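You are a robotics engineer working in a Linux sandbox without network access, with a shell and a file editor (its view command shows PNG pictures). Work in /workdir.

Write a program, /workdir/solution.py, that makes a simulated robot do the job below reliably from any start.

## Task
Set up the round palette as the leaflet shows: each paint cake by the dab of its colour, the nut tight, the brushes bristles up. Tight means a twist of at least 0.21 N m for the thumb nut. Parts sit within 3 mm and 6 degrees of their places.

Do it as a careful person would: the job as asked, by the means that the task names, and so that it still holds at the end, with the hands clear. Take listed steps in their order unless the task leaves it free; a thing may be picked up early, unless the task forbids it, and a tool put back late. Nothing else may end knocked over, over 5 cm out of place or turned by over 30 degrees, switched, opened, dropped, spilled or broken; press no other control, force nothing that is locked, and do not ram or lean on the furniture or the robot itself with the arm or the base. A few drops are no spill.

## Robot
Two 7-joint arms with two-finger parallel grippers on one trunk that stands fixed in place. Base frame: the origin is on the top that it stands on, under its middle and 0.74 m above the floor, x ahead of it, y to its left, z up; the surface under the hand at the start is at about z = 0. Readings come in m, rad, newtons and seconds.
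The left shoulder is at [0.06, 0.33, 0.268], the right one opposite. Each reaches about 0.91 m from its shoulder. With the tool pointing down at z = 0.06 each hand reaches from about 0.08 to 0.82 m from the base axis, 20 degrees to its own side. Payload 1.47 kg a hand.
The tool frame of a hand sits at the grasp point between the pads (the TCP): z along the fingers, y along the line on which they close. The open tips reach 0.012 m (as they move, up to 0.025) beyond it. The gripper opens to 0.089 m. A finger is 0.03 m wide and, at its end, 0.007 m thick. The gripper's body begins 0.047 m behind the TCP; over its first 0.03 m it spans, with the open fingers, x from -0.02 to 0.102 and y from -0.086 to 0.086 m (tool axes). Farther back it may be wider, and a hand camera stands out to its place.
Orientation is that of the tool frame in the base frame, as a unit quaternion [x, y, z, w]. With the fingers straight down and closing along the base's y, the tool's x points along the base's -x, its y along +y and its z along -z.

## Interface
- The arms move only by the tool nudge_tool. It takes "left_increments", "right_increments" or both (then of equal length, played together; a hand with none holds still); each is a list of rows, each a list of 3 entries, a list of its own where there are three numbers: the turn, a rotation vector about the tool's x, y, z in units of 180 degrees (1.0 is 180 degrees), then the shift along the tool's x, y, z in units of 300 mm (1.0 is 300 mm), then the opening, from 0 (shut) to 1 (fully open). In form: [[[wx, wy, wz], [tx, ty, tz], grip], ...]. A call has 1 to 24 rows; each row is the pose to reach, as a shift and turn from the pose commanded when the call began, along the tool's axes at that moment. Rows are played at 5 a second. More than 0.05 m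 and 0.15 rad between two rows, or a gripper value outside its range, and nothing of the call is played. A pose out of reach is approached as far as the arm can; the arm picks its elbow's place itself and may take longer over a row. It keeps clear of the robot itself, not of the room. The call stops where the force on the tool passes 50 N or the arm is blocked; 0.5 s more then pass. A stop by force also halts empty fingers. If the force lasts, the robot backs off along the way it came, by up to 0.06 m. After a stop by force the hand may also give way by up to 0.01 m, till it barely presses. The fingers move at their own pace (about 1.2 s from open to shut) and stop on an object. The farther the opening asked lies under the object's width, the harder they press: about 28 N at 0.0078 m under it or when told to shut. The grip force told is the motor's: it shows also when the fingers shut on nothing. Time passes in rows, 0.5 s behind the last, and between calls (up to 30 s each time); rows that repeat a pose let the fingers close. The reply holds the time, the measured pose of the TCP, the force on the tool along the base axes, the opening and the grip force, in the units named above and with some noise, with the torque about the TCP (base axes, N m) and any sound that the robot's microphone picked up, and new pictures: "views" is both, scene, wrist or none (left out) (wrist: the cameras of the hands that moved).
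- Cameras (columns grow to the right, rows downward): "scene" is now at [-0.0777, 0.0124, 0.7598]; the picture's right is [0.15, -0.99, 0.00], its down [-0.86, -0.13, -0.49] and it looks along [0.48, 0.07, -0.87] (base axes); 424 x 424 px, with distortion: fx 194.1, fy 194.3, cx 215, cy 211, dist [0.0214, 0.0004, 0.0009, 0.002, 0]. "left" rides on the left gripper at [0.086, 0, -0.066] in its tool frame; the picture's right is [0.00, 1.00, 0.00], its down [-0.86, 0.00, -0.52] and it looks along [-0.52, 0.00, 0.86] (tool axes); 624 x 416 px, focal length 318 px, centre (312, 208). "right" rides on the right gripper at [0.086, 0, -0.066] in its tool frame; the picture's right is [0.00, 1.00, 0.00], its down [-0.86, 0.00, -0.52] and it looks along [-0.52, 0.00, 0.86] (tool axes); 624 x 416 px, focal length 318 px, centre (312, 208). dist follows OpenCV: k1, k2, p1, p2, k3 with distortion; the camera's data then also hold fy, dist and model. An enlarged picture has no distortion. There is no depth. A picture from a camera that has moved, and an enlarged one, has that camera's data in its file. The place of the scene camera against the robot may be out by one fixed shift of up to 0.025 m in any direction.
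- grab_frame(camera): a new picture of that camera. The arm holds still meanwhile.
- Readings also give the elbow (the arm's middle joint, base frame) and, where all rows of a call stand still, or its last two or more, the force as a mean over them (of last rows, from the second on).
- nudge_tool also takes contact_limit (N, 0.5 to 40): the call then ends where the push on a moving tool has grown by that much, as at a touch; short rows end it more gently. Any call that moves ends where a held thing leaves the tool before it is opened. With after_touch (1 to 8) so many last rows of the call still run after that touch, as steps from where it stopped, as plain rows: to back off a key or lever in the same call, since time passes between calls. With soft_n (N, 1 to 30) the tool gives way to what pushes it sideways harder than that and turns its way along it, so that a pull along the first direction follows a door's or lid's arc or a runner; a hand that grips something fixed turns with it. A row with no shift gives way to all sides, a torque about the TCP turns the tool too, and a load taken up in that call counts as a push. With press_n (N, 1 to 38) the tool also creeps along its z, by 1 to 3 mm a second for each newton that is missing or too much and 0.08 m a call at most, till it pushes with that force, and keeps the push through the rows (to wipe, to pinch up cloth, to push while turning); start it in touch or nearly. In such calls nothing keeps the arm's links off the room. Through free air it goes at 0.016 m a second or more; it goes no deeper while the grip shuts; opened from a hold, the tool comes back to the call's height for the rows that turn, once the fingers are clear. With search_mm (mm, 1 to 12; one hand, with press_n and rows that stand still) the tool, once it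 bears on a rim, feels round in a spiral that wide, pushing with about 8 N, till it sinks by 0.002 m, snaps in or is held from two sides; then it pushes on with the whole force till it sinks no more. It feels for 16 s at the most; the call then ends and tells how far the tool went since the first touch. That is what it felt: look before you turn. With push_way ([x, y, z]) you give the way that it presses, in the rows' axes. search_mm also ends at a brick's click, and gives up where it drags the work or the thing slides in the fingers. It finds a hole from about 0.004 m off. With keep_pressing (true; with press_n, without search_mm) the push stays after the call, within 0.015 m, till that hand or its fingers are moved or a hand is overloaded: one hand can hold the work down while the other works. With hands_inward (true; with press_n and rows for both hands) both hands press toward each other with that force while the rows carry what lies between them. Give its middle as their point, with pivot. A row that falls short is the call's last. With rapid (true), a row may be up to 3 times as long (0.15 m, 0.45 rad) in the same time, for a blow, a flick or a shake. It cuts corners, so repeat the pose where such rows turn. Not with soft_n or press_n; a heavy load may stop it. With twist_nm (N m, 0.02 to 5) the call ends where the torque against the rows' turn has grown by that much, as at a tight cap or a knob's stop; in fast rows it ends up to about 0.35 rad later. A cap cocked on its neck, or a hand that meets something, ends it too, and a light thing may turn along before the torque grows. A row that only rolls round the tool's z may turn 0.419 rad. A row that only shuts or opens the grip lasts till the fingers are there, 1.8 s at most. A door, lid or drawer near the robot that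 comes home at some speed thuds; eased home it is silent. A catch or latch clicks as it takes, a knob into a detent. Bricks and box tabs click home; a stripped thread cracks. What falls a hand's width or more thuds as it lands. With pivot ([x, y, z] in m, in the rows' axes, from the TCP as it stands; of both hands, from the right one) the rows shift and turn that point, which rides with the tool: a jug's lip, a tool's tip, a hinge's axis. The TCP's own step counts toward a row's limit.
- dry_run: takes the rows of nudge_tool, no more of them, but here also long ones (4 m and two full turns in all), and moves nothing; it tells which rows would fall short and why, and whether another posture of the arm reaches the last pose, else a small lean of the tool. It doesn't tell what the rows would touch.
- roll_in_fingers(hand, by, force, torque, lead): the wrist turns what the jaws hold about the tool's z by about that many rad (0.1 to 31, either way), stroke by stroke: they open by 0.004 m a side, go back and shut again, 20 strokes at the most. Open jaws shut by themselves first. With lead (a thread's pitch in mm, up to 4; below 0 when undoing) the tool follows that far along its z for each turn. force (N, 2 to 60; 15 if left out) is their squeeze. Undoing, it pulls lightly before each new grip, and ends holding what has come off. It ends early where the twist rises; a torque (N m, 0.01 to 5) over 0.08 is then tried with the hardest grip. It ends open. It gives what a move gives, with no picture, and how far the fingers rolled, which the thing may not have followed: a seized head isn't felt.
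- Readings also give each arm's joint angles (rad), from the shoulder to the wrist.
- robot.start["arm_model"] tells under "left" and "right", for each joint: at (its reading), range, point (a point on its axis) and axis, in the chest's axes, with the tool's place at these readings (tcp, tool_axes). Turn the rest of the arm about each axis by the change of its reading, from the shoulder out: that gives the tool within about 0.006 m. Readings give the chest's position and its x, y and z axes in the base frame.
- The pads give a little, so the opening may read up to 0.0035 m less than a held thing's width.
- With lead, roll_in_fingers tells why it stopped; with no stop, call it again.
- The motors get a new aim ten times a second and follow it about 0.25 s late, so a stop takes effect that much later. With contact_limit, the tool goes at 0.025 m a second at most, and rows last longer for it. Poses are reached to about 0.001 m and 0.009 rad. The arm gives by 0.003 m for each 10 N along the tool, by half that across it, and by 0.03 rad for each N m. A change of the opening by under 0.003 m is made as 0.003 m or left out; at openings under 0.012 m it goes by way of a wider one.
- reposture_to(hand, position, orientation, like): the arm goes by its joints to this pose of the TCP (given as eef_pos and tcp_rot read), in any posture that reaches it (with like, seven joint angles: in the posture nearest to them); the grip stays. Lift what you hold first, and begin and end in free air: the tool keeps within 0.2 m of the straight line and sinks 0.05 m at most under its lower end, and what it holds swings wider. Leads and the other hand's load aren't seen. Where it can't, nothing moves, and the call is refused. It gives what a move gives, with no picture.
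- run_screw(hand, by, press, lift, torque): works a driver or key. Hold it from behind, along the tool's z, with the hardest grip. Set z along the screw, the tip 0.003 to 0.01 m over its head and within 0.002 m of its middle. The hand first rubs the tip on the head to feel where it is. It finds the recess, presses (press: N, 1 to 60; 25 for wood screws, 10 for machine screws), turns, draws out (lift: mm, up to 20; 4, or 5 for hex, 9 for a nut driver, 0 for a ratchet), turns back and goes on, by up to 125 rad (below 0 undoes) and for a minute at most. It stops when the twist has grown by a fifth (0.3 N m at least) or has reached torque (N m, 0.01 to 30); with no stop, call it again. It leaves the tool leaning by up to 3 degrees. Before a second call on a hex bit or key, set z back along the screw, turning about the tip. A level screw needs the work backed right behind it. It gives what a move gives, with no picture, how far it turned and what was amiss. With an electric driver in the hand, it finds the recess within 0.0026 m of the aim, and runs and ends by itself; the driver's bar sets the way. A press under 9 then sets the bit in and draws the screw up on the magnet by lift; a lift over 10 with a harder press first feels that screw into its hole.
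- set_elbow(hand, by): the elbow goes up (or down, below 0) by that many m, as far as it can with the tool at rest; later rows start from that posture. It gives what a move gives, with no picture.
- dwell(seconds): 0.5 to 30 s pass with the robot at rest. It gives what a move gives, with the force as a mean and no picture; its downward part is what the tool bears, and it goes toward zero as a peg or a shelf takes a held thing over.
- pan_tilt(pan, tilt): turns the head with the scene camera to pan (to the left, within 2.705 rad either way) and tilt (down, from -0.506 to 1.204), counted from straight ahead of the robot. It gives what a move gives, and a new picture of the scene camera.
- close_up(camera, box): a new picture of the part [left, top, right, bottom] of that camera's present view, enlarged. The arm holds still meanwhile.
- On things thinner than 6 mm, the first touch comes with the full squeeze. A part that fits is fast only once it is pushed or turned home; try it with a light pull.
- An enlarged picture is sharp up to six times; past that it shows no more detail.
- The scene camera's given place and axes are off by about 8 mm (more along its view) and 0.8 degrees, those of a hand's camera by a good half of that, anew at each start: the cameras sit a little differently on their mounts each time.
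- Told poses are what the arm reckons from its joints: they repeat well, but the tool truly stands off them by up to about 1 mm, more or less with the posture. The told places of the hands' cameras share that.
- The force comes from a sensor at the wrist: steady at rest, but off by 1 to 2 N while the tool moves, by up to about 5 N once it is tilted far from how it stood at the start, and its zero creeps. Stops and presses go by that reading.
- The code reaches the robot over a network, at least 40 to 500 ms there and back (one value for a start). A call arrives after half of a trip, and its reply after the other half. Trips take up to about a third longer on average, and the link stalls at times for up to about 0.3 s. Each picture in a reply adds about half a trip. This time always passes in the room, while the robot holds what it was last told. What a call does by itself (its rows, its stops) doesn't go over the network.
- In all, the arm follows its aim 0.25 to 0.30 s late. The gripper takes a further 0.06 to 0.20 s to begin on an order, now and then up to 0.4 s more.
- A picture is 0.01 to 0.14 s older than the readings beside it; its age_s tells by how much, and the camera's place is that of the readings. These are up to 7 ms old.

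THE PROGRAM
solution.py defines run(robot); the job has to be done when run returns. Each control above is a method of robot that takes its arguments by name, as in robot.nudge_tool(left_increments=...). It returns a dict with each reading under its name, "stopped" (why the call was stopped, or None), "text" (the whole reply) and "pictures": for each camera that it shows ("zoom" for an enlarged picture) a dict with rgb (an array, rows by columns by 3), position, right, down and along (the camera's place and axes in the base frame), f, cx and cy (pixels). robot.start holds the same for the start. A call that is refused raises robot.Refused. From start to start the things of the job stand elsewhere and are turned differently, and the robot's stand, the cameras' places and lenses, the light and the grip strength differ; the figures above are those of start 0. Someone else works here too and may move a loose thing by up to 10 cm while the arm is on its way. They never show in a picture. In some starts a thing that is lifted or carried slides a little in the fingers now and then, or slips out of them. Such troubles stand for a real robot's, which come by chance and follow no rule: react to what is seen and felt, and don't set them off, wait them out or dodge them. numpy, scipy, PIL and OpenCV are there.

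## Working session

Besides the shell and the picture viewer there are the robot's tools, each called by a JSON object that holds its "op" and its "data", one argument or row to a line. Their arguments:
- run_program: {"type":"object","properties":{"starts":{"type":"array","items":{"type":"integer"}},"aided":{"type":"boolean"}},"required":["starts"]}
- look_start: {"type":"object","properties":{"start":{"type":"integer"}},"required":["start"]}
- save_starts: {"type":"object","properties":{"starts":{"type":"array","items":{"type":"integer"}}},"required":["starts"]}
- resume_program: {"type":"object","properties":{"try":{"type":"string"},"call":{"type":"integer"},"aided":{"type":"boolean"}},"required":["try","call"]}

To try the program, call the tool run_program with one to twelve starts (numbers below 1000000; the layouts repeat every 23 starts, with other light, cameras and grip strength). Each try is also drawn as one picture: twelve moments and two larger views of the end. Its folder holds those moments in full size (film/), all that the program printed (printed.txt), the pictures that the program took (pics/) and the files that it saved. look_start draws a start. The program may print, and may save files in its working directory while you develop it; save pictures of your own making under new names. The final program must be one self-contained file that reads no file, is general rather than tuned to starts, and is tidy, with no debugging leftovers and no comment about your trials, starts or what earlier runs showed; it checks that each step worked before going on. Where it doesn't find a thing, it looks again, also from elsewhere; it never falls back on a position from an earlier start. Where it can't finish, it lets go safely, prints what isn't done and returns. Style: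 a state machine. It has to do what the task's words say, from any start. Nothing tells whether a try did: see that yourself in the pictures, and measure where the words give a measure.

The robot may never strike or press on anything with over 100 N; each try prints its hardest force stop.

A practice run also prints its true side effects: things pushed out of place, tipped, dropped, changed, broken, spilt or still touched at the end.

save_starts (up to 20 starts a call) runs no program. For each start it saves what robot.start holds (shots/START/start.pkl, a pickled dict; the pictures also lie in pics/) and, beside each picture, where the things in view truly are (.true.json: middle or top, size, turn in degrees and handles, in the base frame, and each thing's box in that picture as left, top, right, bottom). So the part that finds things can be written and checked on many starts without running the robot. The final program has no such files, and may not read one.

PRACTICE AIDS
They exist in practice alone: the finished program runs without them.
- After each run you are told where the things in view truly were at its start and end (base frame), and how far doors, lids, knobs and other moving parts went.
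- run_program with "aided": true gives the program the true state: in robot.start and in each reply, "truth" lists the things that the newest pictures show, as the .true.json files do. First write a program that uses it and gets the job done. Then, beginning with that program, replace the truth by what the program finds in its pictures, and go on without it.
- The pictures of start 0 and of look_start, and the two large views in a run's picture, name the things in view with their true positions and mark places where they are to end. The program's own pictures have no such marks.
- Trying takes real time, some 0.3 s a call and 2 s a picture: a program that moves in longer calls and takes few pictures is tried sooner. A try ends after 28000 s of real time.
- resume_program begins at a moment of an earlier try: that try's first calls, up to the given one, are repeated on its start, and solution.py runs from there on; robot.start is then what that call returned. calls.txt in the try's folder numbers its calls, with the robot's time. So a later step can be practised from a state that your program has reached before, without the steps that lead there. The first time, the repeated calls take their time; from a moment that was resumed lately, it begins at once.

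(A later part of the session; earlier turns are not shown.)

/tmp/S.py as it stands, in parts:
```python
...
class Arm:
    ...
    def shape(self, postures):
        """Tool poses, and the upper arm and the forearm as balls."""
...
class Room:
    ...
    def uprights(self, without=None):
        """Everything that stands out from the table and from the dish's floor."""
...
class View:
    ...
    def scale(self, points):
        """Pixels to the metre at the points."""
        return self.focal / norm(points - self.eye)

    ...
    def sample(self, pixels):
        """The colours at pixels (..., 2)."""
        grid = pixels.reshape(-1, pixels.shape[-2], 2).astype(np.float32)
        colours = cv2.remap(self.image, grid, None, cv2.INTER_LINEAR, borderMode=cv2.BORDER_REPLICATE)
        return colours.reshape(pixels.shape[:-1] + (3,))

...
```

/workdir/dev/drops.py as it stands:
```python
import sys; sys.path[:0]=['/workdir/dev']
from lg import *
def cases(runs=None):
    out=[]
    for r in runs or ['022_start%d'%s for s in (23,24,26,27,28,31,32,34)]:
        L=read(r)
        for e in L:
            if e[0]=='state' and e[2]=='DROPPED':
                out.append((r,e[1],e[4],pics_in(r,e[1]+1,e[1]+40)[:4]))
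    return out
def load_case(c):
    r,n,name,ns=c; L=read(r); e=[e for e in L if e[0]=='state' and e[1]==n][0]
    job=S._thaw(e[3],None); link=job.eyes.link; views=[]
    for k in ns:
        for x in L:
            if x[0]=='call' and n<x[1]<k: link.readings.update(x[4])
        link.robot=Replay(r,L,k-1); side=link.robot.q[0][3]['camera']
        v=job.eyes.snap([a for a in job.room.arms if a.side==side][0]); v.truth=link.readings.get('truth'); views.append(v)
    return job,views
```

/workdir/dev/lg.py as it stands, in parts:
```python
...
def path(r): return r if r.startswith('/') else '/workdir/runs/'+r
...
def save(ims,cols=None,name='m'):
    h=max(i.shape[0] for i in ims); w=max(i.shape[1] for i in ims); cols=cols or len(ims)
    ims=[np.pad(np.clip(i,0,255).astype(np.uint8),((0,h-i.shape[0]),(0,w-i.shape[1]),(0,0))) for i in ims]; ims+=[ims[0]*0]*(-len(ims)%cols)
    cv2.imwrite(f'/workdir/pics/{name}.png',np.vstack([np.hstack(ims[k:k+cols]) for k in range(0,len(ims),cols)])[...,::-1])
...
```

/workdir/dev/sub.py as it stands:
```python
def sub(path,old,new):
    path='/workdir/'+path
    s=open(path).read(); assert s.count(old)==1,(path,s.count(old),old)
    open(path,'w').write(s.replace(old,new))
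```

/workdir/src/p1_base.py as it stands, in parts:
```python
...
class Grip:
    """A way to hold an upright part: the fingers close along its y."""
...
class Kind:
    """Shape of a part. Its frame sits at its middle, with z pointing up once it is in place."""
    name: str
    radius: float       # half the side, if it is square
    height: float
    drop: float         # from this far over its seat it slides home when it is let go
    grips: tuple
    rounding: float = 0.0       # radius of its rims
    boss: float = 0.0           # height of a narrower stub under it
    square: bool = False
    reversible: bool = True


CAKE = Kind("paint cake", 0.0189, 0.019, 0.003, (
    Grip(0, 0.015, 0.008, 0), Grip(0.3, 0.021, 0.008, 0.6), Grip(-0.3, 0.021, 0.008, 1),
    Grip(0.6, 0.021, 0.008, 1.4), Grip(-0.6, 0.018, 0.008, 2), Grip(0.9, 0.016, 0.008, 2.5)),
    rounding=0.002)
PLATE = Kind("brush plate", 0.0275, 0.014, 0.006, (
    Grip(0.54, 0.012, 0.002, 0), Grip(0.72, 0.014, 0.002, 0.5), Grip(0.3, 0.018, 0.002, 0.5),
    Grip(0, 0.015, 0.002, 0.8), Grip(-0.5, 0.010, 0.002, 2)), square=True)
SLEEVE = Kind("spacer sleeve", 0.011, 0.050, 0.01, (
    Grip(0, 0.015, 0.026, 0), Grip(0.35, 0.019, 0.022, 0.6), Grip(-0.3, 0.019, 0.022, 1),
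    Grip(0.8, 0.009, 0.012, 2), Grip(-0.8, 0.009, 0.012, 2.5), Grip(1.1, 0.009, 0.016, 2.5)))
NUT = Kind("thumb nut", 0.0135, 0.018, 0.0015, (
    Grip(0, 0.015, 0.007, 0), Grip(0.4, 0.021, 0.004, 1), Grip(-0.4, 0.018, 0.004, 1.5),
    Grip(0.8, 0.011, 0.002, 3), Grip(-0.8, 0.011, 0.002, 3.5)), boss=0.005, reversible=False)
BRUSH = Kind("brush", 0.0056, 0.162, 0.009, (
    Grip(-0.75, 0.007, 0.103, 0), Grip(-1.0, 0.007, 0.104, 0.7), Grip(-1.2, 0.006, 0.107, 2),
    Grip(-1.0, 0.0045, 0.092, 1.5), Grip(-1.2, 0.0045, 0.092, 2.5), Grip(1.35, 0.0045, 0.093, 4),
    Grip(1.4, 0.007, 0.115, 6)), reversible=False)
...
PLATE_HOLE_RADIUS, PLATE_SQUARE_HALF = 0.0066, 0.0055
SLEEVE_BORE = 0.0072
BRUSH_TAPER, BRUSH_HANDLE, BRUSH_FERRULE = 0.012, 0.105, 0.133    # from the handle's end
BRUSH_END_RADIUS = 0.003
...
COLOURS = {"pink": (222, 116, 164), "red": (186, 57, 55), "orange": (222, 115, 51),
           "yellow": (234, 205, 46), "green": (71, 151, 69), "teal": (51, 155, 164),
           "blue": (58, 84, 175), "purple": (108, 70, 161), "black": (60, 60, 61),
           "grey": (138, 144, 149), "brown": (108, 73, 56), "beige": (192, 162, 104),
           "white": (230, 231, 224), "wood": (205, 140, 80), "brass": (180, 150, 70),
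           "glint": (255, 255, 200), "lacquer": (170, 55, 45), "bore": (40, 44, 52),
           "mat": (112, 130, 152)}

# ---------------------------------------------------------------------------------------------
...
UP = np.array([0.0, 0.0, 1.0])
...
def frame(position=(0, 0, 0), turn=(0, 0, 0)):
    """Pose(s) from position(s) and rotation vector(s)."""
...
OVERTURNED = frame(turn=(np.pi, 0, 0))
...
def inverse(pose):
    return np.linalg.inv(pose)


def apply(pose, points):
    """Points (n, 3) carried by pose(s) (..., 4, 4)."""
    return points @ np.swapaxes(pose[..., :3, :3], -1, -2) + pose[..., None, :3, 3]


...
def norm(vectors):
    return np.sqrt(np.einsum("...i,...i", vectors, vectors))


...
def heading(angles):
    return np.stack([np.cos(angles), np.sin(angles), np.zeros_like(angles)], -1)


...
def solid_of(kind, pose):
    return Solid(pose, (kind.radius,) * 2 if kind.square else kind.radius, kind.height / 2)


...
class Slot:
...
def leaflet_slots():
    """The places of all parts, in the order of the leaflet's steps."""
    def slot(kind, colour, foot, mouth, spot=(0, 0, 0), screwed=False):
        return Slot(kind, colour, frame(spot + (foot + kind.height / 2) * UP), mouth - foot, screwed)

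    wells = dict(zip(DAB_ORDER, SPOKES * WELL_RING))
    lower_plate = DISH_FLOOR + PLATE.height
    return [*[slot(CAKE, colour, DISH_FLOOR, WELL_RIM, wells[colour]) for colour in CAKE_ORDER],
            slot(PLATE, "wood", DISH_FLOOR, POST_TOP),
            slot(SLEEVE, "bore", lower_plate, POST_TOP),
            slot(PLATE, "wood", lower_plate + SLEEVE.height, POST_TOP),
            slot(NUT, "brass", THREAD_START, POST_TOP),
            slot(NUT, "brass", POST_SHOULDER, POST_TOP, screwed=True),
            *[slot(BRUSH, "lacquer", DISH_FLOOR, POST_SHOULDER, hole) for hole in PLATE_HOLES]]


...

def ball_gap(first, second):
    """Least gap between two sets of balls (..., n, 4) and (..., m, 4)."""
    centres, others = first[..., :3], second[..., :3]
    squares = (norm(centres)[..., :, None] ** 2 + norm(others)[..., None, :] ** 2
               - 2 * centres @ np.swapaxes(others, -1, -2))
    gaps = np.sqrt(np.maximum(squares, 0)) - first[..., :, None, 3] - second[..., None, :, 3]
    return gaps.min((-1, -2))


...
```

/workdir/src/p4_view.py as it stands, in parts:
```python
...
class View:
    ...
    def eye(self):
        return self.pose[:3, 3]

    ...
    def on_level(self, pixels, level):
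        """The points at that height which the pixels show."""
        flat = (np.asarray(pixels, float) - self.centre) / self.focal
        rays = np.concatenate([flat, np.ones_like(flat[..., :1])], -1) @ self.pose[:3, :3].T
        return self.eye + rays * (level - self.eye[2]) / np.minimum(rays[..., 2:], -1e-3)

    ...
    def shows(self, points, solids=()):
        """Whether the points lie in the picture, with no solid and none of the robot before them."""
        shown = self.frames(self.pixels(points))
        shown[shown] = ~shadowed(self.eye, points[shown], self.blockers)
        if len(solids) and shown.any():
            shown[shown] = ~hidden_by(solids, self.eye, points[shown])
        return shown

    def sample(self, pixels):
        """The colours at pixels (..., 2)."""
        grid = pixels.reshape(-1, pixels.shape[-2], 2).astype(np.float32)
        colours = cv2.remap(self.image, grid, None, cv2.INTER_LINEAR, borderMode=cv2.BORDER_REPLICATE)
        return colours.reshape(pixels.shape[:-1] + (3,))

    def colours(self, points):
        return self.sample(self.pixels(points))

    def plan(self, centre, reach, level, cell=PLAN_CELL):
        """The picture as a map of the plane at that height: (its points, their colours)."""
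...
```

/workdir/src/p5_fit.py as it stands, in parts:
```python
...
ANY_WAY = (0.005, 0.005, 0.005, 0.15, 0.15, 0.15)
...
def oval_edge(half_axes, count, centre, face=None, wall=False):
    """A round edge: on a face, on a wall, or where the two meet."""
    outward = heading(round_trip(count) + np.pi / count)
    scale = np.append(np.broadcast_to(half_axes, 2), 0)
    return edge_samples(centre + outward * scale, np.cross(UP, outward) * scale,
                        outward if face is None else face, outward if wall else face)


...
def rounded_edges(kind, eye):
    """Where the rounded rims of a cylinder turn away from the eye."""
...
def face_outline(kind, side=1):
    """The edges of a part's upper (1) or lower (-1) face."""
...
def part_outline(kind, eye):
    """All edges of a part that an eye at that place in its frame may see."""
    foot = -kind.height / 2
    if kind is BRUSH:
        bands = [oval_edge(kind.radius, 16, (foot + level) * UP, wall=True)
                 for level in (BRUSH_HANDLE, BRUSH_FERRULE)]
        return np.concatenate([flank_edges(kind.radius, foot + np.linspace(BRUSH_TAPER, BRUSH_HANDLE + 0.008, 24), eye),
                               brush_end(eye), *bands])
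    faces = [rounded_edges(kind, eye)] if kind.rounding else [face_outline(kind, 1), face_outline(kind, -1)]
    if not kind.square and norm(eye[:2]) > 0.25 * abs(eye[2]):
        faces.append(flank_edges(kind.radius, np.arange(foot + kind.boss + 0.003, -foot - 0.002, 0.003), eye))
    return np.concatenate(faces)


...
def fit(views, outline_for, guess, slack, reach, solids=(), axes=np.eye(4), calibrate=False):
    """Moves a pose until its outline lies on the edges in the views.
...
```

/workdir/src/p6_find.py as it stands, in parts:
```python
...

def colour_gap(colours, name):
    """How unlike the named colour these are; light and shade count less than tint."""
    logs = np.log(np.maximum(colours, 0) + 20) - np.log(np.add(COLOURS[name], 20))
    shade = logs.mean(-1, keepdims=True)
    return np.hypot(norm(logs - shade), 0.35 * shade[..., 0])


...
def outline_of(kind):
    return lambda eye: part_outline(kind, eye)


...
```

View /workdir/pics/m.png

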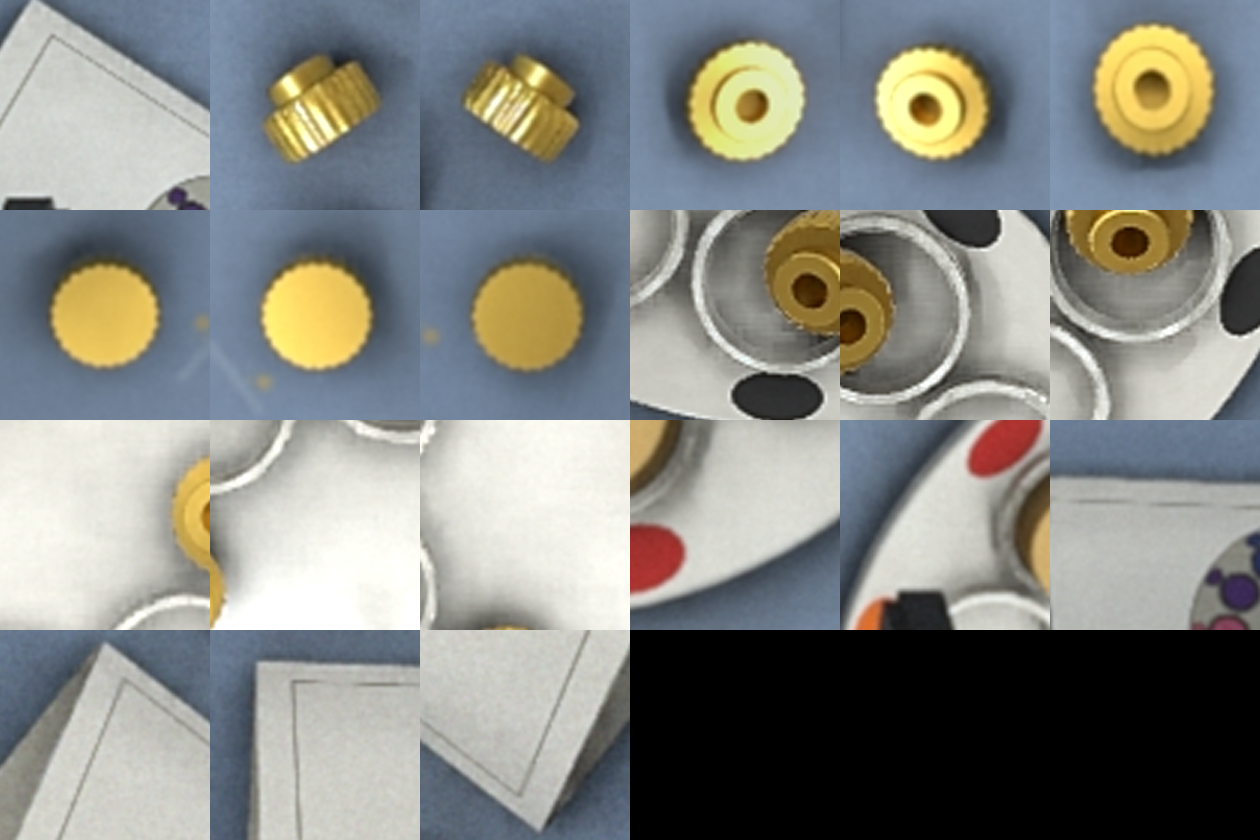

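```bash
cd /workdir; cp -r src /tmp/src_bak_022; python3 - <<'E'
import sys; sys.path[:0]=['/workdir/dev']
from sub import sub
sub('src/p1_base.py','''    square: bool = False
    reversible: bool = True

''','''    square: bool = False
    reversible: bool = True
    mirror: float = 0.0         # share of its outline that may vanish as it mirrors the mat

    @property
    def span(self):
        """From where to where along its z the part has its full width and its own colour."""
        foot = -self.height / 2
        return (foot, foot + BRUSH_HANDLE) if self is BRUSH else (foot + self.boss, -foot)

''')
sub('src/p1_base.py','''Grip(1.1, 0.009, 0.016, 2.5)))''','''Grip(1.1, 0.009, 0.016, 2.5)),
    mirror=0.15)''')
sub('src/p1_base.py','''SLEEVE_BORE = 0.0072
''','''SLEEVE_BORE, NUT_BORE, NUT_BOSS_RADIUS = 0.0072, 0.004, 0.008
''')
sub('src/p1_base.py','''boss=0.005,''','''boss=0.006,''')
sub('src/p1_base.py','''           "glint": (255, 255, 200), "lacquer": (170, 55, 45), "bore": (40, 44, 52),
           "mat": (112, 130, 152)}
''','''           "glint": (255, 255, 200), "gold": (200, 155, 50), "lacquer": (170, 55, 45),
           "steel": (140, 140, 137), "bore": (40, 44, 52), "mat": (112, 130, 152)}
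SHEENS = {"brass": ("gold", "glint"), "steel": ("bore",)}       # how else a metal may look
''')
sub('src/p1_base.py','''slot(SLEEVE, "bore",''','''slot(SLEEVE, "steel",''')
sub('src/p1_base.py','''def ball_gap(first, second):''','''def skin_of(kind, count=50):
    """Spots spread over a part's body, and their normals times the areas that they stand for."""
    low, high = kind.span
    shares = (np.arange(count)[:, None] + 0.5) / count
    outward = heading(np.arange(count) * np.pi * (3 - np.sqrt(5)))
    rim = outward / np.abs(outward).max(1, keepdims=True) if kind.square else outward
    wall, face = rim * kind.radius + (low + shares * (high - low)) * UP, rim * kind.radius * np.sqrt(shares)
    normals = [2 * (high - low) * (np.trunc(rim) if kind.square else rim),
               *(np.tile(side * kind.radius * UP, (count, 1)) for side in (-1, 1))]
    return np.vstack([wall, face + low * UP, face + high * UP]), np.vstack(normals) * np.pi * kind.radius / count


def ball_gap(first, second):''')
sub('src/p4_view.py','''        return colours.reshape(pixels.shape[:-1] + (3,))''','''        return colours.reshape(pixels.shape[:-1] + self.image.shape[2:])''')
sub('src/p5_fit.py','''    faces = [rounded_edges(kind, eye)] if kind.rounding else [face_outline(kind, 1), face_outline(kind, -1)]
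''','''    faces = [rounded_edges(kind, eye)] if kind.rounding else [face_outline(kind, 1), face_outline(kind, -1)]
    if kind.boss and eye[2] < 0.2 * norm(eye):
        faces += [oval_edge(NUT_BOSS_RADIUS, 20, foot * UP, -UP, wall=True), oval_edge(NUT_BORE, 16, foot * UP, -UP)]
''')
E
cat > src/p6b_seek.py <<'E'
# ---------------------------------------------------------------------------------------------
# Finding a part that may lie any way up
# ---------------------------------------------------------------------------------------------

HINT_LEVEL, HINT_CELL = 0.015, 0.003


def evidence(view, colour, solids):
    """The view, redrawn: 1 where it shows the colour, -1 where not, 0 where solids are in the way."""
    smooth = cv2.blur(view.image, (3, 3))
    gap = np.min([colour_gap(smooth, name, 0.25) for name in looks_of(colour)], 0)
    rival = np.minimum(colour_gap(smooth, "mat", 0.1), colour_gap(smooth, "white", 0.25))
    pixels = np.stack(np.meshgrid(*(np.arange(1.5, size, 4) for size in view.size)), -1)
    clear = view.shows(view.on_level(pixels, 0), solids).astype(np.float32)
    redrawn = copy(view)
    redrawn.image = cv2.GaussianBlur(np.where(gap < np.minimum(rival, 0.33), 1, -1).astype(np.float32)
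                                     * cv2.resize(clear, view.size), (0, 0), 1.2)
    return redrawn


def patches(redrawn, kind):
    """The middles of the patches in a redrawn view that may be a part of this kind, best first."""
    points, values = redrawn.plan(redrawn.middle, 1.3 * redrawn.eye[2], HINT_LEVEL, HINT_CELL)
    size = 0.6 * max(kind.radius, 0.012) / HINT_CELL
    near, around = (ndimage.gaussian_filter(np.maximum(values, 0), spread) for spread in (size, 3 * size))
    contrast = near - 1.3 * around
    peaks = (contrast > 0.12) & (contrast == ndimage.maximum_filter(contrast, int(4 * size)))
    return points[peaks][np.argsort(-contrast[peaks])]


def coverage(redrawn_views, kind, poses):
    """For each pose: how much of the right colour less how much of a wrong one the part covers."""
    spots, normals = skin_of(kind)
    spots, normals = apply(poses, spots), normals @ np.swapaxes(poses[:, :3, :3], 1, 2)
    total = 0
    for view in redrawn_views:
        ways = view.eye - spots
        areas = np.abs(np.sum(normals * ways, -1)) / norm(ways) ** 3
        total += np.sum(areas * view.colours(spots), 1) * (view.eye[2] - HINT_LEVEL) ** 2
    sunk = np.maximum(-spots[..., 2].min(1), 0)
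    return total / len(redrawn_views) / norm(normals[0]).sum() - 50 * sunk


def covering_poses(redrawn_views, kind, hint):
    """The poses in which a part best covers the patch that the first view shows at hint."""
    chance = np.random.default_rng(0)
    spots, first = skin_of(kind)[0], redrawn_views[0]
    middle = frame(np.mean(kind.span) * UP)
    anchors = [first.on_level(first.pixels(hint), level) for level in 0.11 * chance.random(3000) ** 2]
    poses = (frame(anchors, Rotation.random(len(anchors), chance).as_rotvec())
             @ frame(-chance.choice(spots, len(anchors))))
    poses = poses[np.argsort(-coverage(redrawn_views, kind, poses))[:24]]
    lever = np.ptp(spots, axis=0).max() / 2
    for spread in np.geomspace(0.006, 0.0007, 14):
        shifts, turns = chance.normal(0, spread, (2, 24, 3)) * (np.arange(24) > 0)[:, None]
        trials = poses[:, None] @ middle @ frame(shifts, turns / lever) @ inverse(middle)
        scores = coverage(redrawn_views, kind, trials.reshape(-1, 4, 4)).reshape(len(poses), -1)
        poses = trials[np.arange(len(poses)), scores.argmax(1)]
    return poses[np.argsort(-scores.max(1))]


def locate(views, redrawn_views, part, hint, solids):
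    """The part as several views show it at the hint of the first one, if it is there."""
    kind = part.kind
    middle = frame(np.mean(kind.span) * UP)
    guesses = covering_poses(redrawn_views, kind, hint)[:12:3]
    if not kind.reversible:
        guesses = np.concatenate([guesses, guesses @ middle @ OVERTURNED @ inverse(middle)])
    fits = [fit(views[1:], outline_of(kind), guess, ANY_WAY, 0.003, solids) for guess in guesses]
    covered = coverage(redrawn_views, kind, np.array([each.pose for each in fits]))
    return fits, covered
E
mv src/p6_find.py src/p6a_find.py
python3 - <<'E'
import sys; sys.path[:0]=['/workdir/dev']
from sub import sub
sub('src/p6a_find.py','''def colour_gap(colours, name):
    """How unlike the named colour these are; light and shade count less than tint."""
    logs = np.log(np.maximum(colours, 0) + 20) - np.log(np.add(COLOURS[name], 20))
    shade = logs.mean(-1, keepdims=True)
    return np.hypot(norm(logs - shade), 0.35 * shade[..., 0])
''','''def colour_gap(colours, name, shading=0.35):
    """How unlike the named colour these are; light and shade count less than tint."""
    logs = np.log(np.maximum(colours, 0) + 20) - np.log(np.add(COLOURS[name], 20))
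    shade = logs.mean(-1, keepdims=True)
    return np.hypot(norm(logs - shade), shading * shade[..., 0])


def looks_of(colour):
    return colour, *SHEENS.get(colour, ())
''')
E
cat > /tmp/t.py <<'E'
import sys,time; sys.path[:0]=['dev']
from drops import *
C=cases(); ims=[]
sel=sys.argv[1]
for i,c in enumerate(C):
    if not any(s in c[2] for s in sel.split(',')): continue
    job,vs=load_case(c); room=job.room; part=job.part
    if part.kind is S.SLEEVE: part.colour='steel'
    solids=room.fixtures+[S.solid_of(p.kind,p.pose) for p in room.parts if p.merit and S.colour_gap(S.COLOURS[p.colour],part.colour)<0.5]
    for v in vs[:2]:
        e=S.evidence(v,part.colour,solids)
        im=v.image*0.6; im[e.image>0.3]=(0,255,0); im[abs(e.image)<0.02]*=0.3; im=np.ascontiguousarray(im)
        if v is vs[0]:
            for k,p in enumerate(S.patches(e,part.kind)): cv2.putText(im,str(k),tuple(v.pixels(p).astype(int).tolist()),0,1,(255,0,0),2)
        ims.append(cv2.resize(im,None,fx=.45,fy=.45))
save(ims,6)
E
python3 /tmp/t.py black,grey,sleeve
```

```text
(no output)
```

View /workdir/pics/m.png

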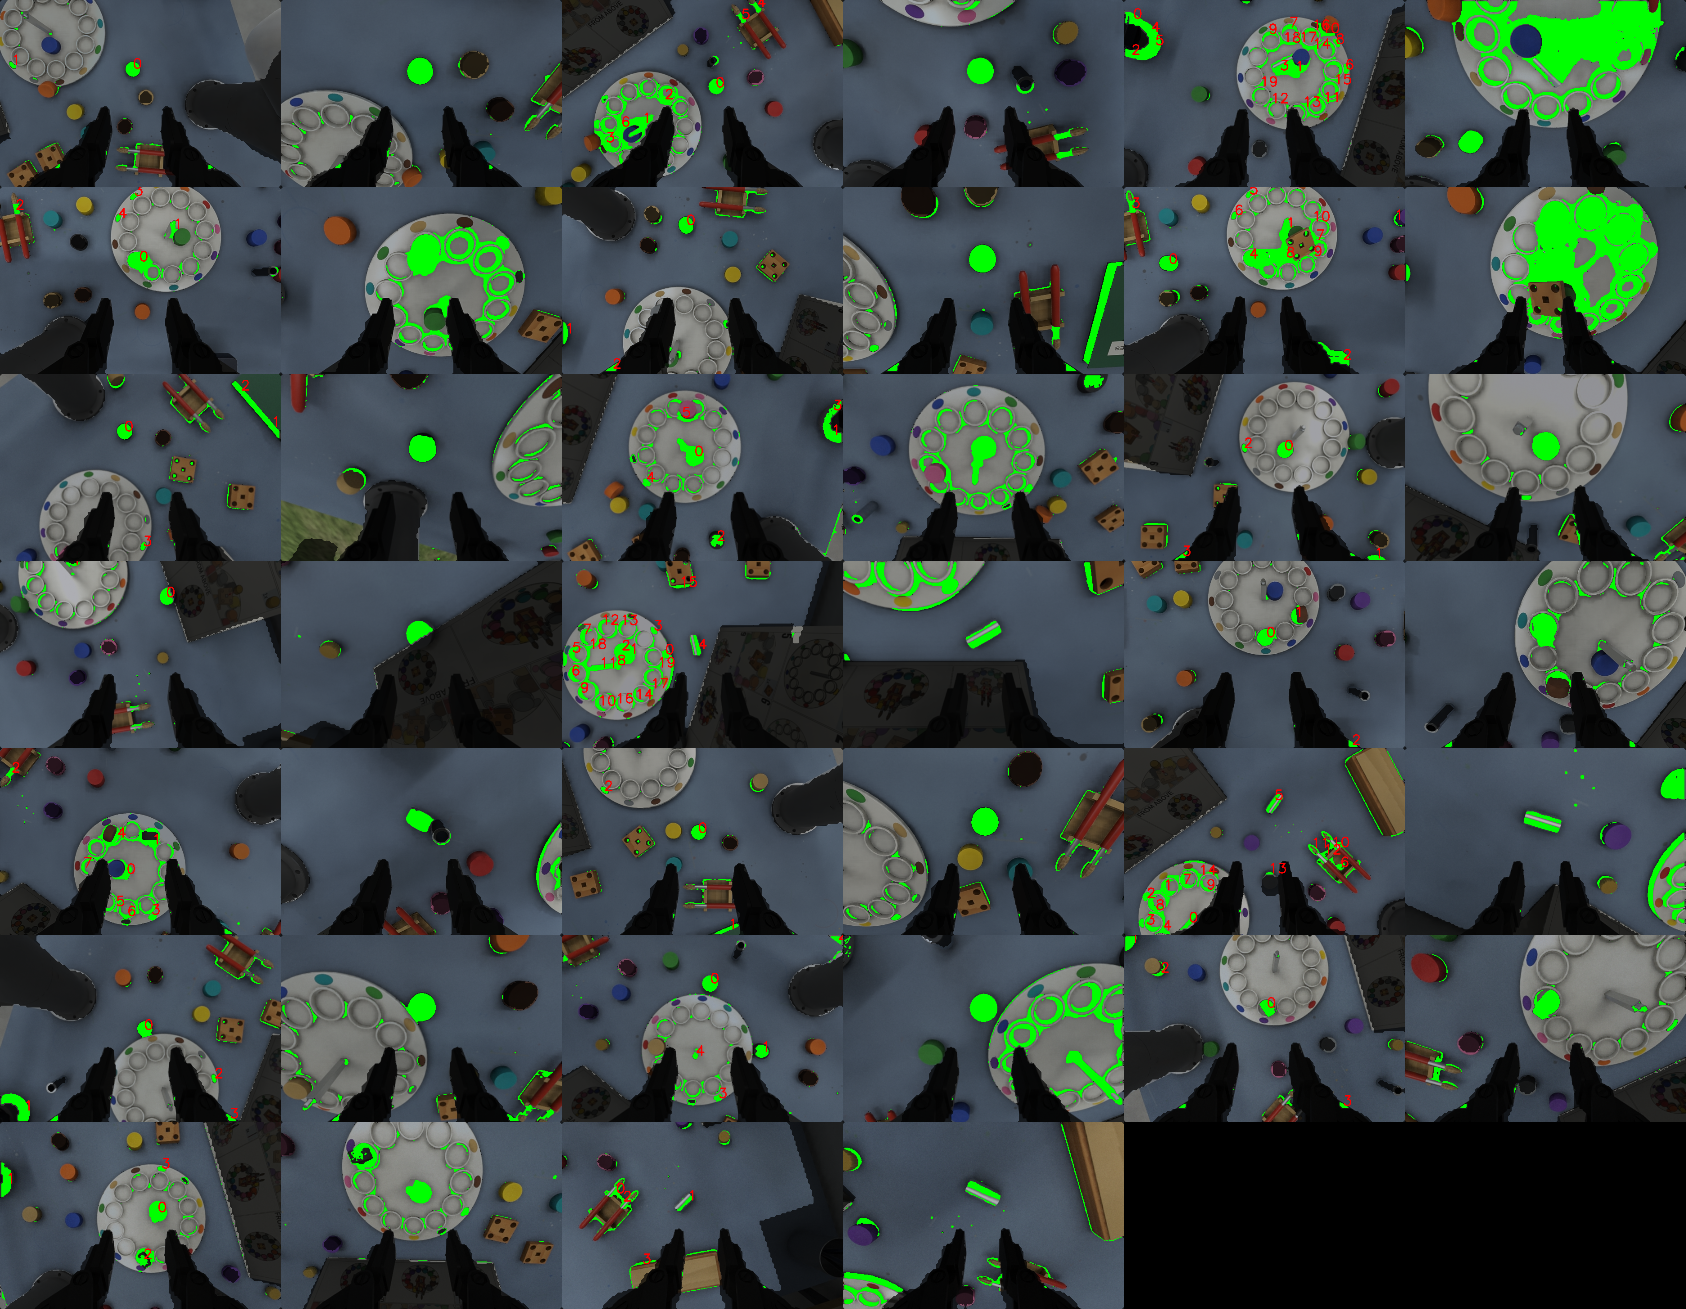

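```bash
cd /workdir; cat > /tmp/t2.py <<'E'
import sys,time; sys.path[:0]=['dev']
from drops import *
import pickle
C=cases()
def feat(c):
    l=np.log(c+20); s=l.mean(-1); return np.c_[np.exp(s)-20,(l[:,2]-l[:,0])]
for i,c in enumerate(C):
    if not any(s in c[2] for s in ('grey','sleeve')): continue
    job,vs=load_case(c); room=job.room; part=job.part
    T=[t for v in vs for t in v.truth if c[2] in t['name']][0]; ctr=np.array(T['centre'])
    for v in vs[1:3]:
        g=np.stack(np.meshgrid(np.linspace(-1,1,15),np.linspace(-1,1,15)),-1).reshape(-1,2); g=g[S.norm(g)<1]
        px=v.pixels(ctr)+g*0.009*v.scale(ctr)
        f=feat(v.sample(px))
        d=S.apply(room.dish,np.c_[g*0.12,np.full(len(g),0.012)]); d=d[v.shows(d,room.uprights())]
        d=d[S.norm(v.pixels(d)-v.pixels(ctr))>0.035*v.scale(ctr)]
        fd=feat(v.colours(d)) if len(d)>5 else f*np.nan
        q=lambda f,k,p:np.round(np.percentile(f[:,k],[10,50,90]),p)
        print(c[0][-2:],c[2][:6],T['tilt'],round(S.norm(ctr[:2]-room.dish[:2,3]),2),'part',q(f,0,0),q(f,1,2),'dish',q(fd,0,0),q(fd,1,2))
E
python3 /tmp/t2.py
```

```text
23 grey p 0 0.2 part [134. 137. 139.] [0.07 0.07 0.08] dish [nan nan nan] [nan nan nan]
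23 grey p 0 0.2 part [156. 159. 161.] [0.06 0.07 0.07] dish [128. 223. 250.] [-0.05 -0.02  0.03]
23 spacer 90 0.03 part [114. 155. 237.] [0.02 0.04 0.09] dish [113. 179. 222.] [-0.06 -0.01  0.01]
23 spacer 90 0.03 part [129. 155. 270.] [0.   0.03 0.08] dish [124. 191. 238.] [-0.05 -0.02  0.02]
24 grey p 0 0.09 part [130. 134. 136.] [0.06 0.06 0.07] dish [117. 188. 216.] [-0.05 -0.03 -0.02]
24 grey p 0 0.09 part [149. 151. 153.] [0.06 0.07 0.07] dish [151. 217. 239.] [-0.05 -0.03 -0.02]
24 spacer 125 0.06 part [ 95. 128. 138.] [-0.11 -0.01  0.04] dish [112. 165. 206.] [-0.47 -0.04 -0.01]
24 spacer 125 0.06 part [117. 147. 163.] [-0.02  0.03  0.08] dish [121. 182. 223.] [-0.67 -0.04 -0.02]
26 grey p 0 0.04 part [131. 133. 136.] [0.06 0.07 0.07] dish [149. 187. 208.] [-0.05 -0.03 -0.02]
26 grey p 0 0.04 part [117. 120. 123.] [0.06 0.07 0.07] dish [131. 198. 230.] [-0.07 -0.03 -0.  ]
27 grey p 31 0.24 part [129. 132. 134.] [0.06 0.06 0.07] dish [nan nan nan] [nan nan nan]
27 grey p 31 0.24 part [127. 132. 139.] [0.06 0.06 0.07] dish [119. 209. 229.] [-0.05 -0.03 -0.01]
27 spacer 90 0.2 part [109. 147. 266.] [-0.03  0.02  0.07] dish [138. 216. 223.] [-0.05 -0.04 -0.03]
27 spacer 90 0.2 part [110. 122. 233.] [-0.01  0.02  0.05] dish [113. 205. 227.] [-0.07 -0.03 -0.01]
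28 grey p 90 0.34 part [108. 128. 134.] [0.06 0.07 0.08] dish [nan nan nan] [nan nan nan]
28 grey p 90 0.34 part [ 78.  95. 119.] [0.06 0.07 0.09] dish [nan nan nan] [nan nan nan]
31 spacer 90 0.34 part [115. 148. 293.] [-0.01  0.02  0.04] dish [116. 184. 223.] [-0.11 -0.04 -0.03]
31 spacer 90 0.34 part [123. 133. 282.] [-0.    0.02  0.07] dish [nan nan nan] [nan nan nan]
32 grey p 180 0.16 part [148. 151. 153.] [0.06 0.07 0.07] dish [139. 188. 215.] [-0.05 -0.03 -0.01]
32 grey p 180 0.16 part [130. 135. 141.] [0.06 0.07 0.07] dish [111. 187. 198.] [-0.06 -0.02  0.  ]
34 grey p 180 0.03 part [129. 138. 145.] [0.07 0.08 0.09] dish [148. 209. 235.] [-0.06 -0.03 -0.01]
34 grey p 180 0.03 part [101. 138. 141.] [0.04 0.07 0.08] dish [ 97. 188. 216.] [-0.09 -0.03 -0.01]
34 spacer 90 0.4 part [108. 163. 282.] [-0.01  0.02  0.05] dish [108. 185. 229.] [-0.1  -0.04 -0.01]
34 spacer 90 0.4 part [114. 123. 209.] [-0.01  0.02  0.05] dish [nan nan nan] [nan nan nan]
```

```bash
cd /workdir; python3 - <<'E'
import sys; sys.path[:0]=['/workdir/dev']
from sub import sub
sub('src/p1_base.py','"steel": (140, 140, 137)','"steel": (140, 142, 144)')
sub('src/p6b_seek.py','''    gap = np.min([colour_gap(smooth, name, 0.25) for name in looks_of(colour)], 0)
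    rival = np.minimum(colour_gap(smooth, "mat", 0.1), colour_gap(smooth, "white", 0.25))
''','''    gap, tint_gap, rival = (np.min([colour_gap(smooth, name, shading) for name in names], 0) for names, shading in
                            ((looks_of(colour), 0.3), (looks_of(colour), 0.05), (("mat", "white"), 0.05)))
''')
sub('src/p6b_seek.py','''gap < np.minimum(rival, 0.33)''','''(gap < 0.33) & (tint_gap < rival)''')
E
python3 /tmp/t.py grey,sleeve,nut
```

```text
(no output)
```

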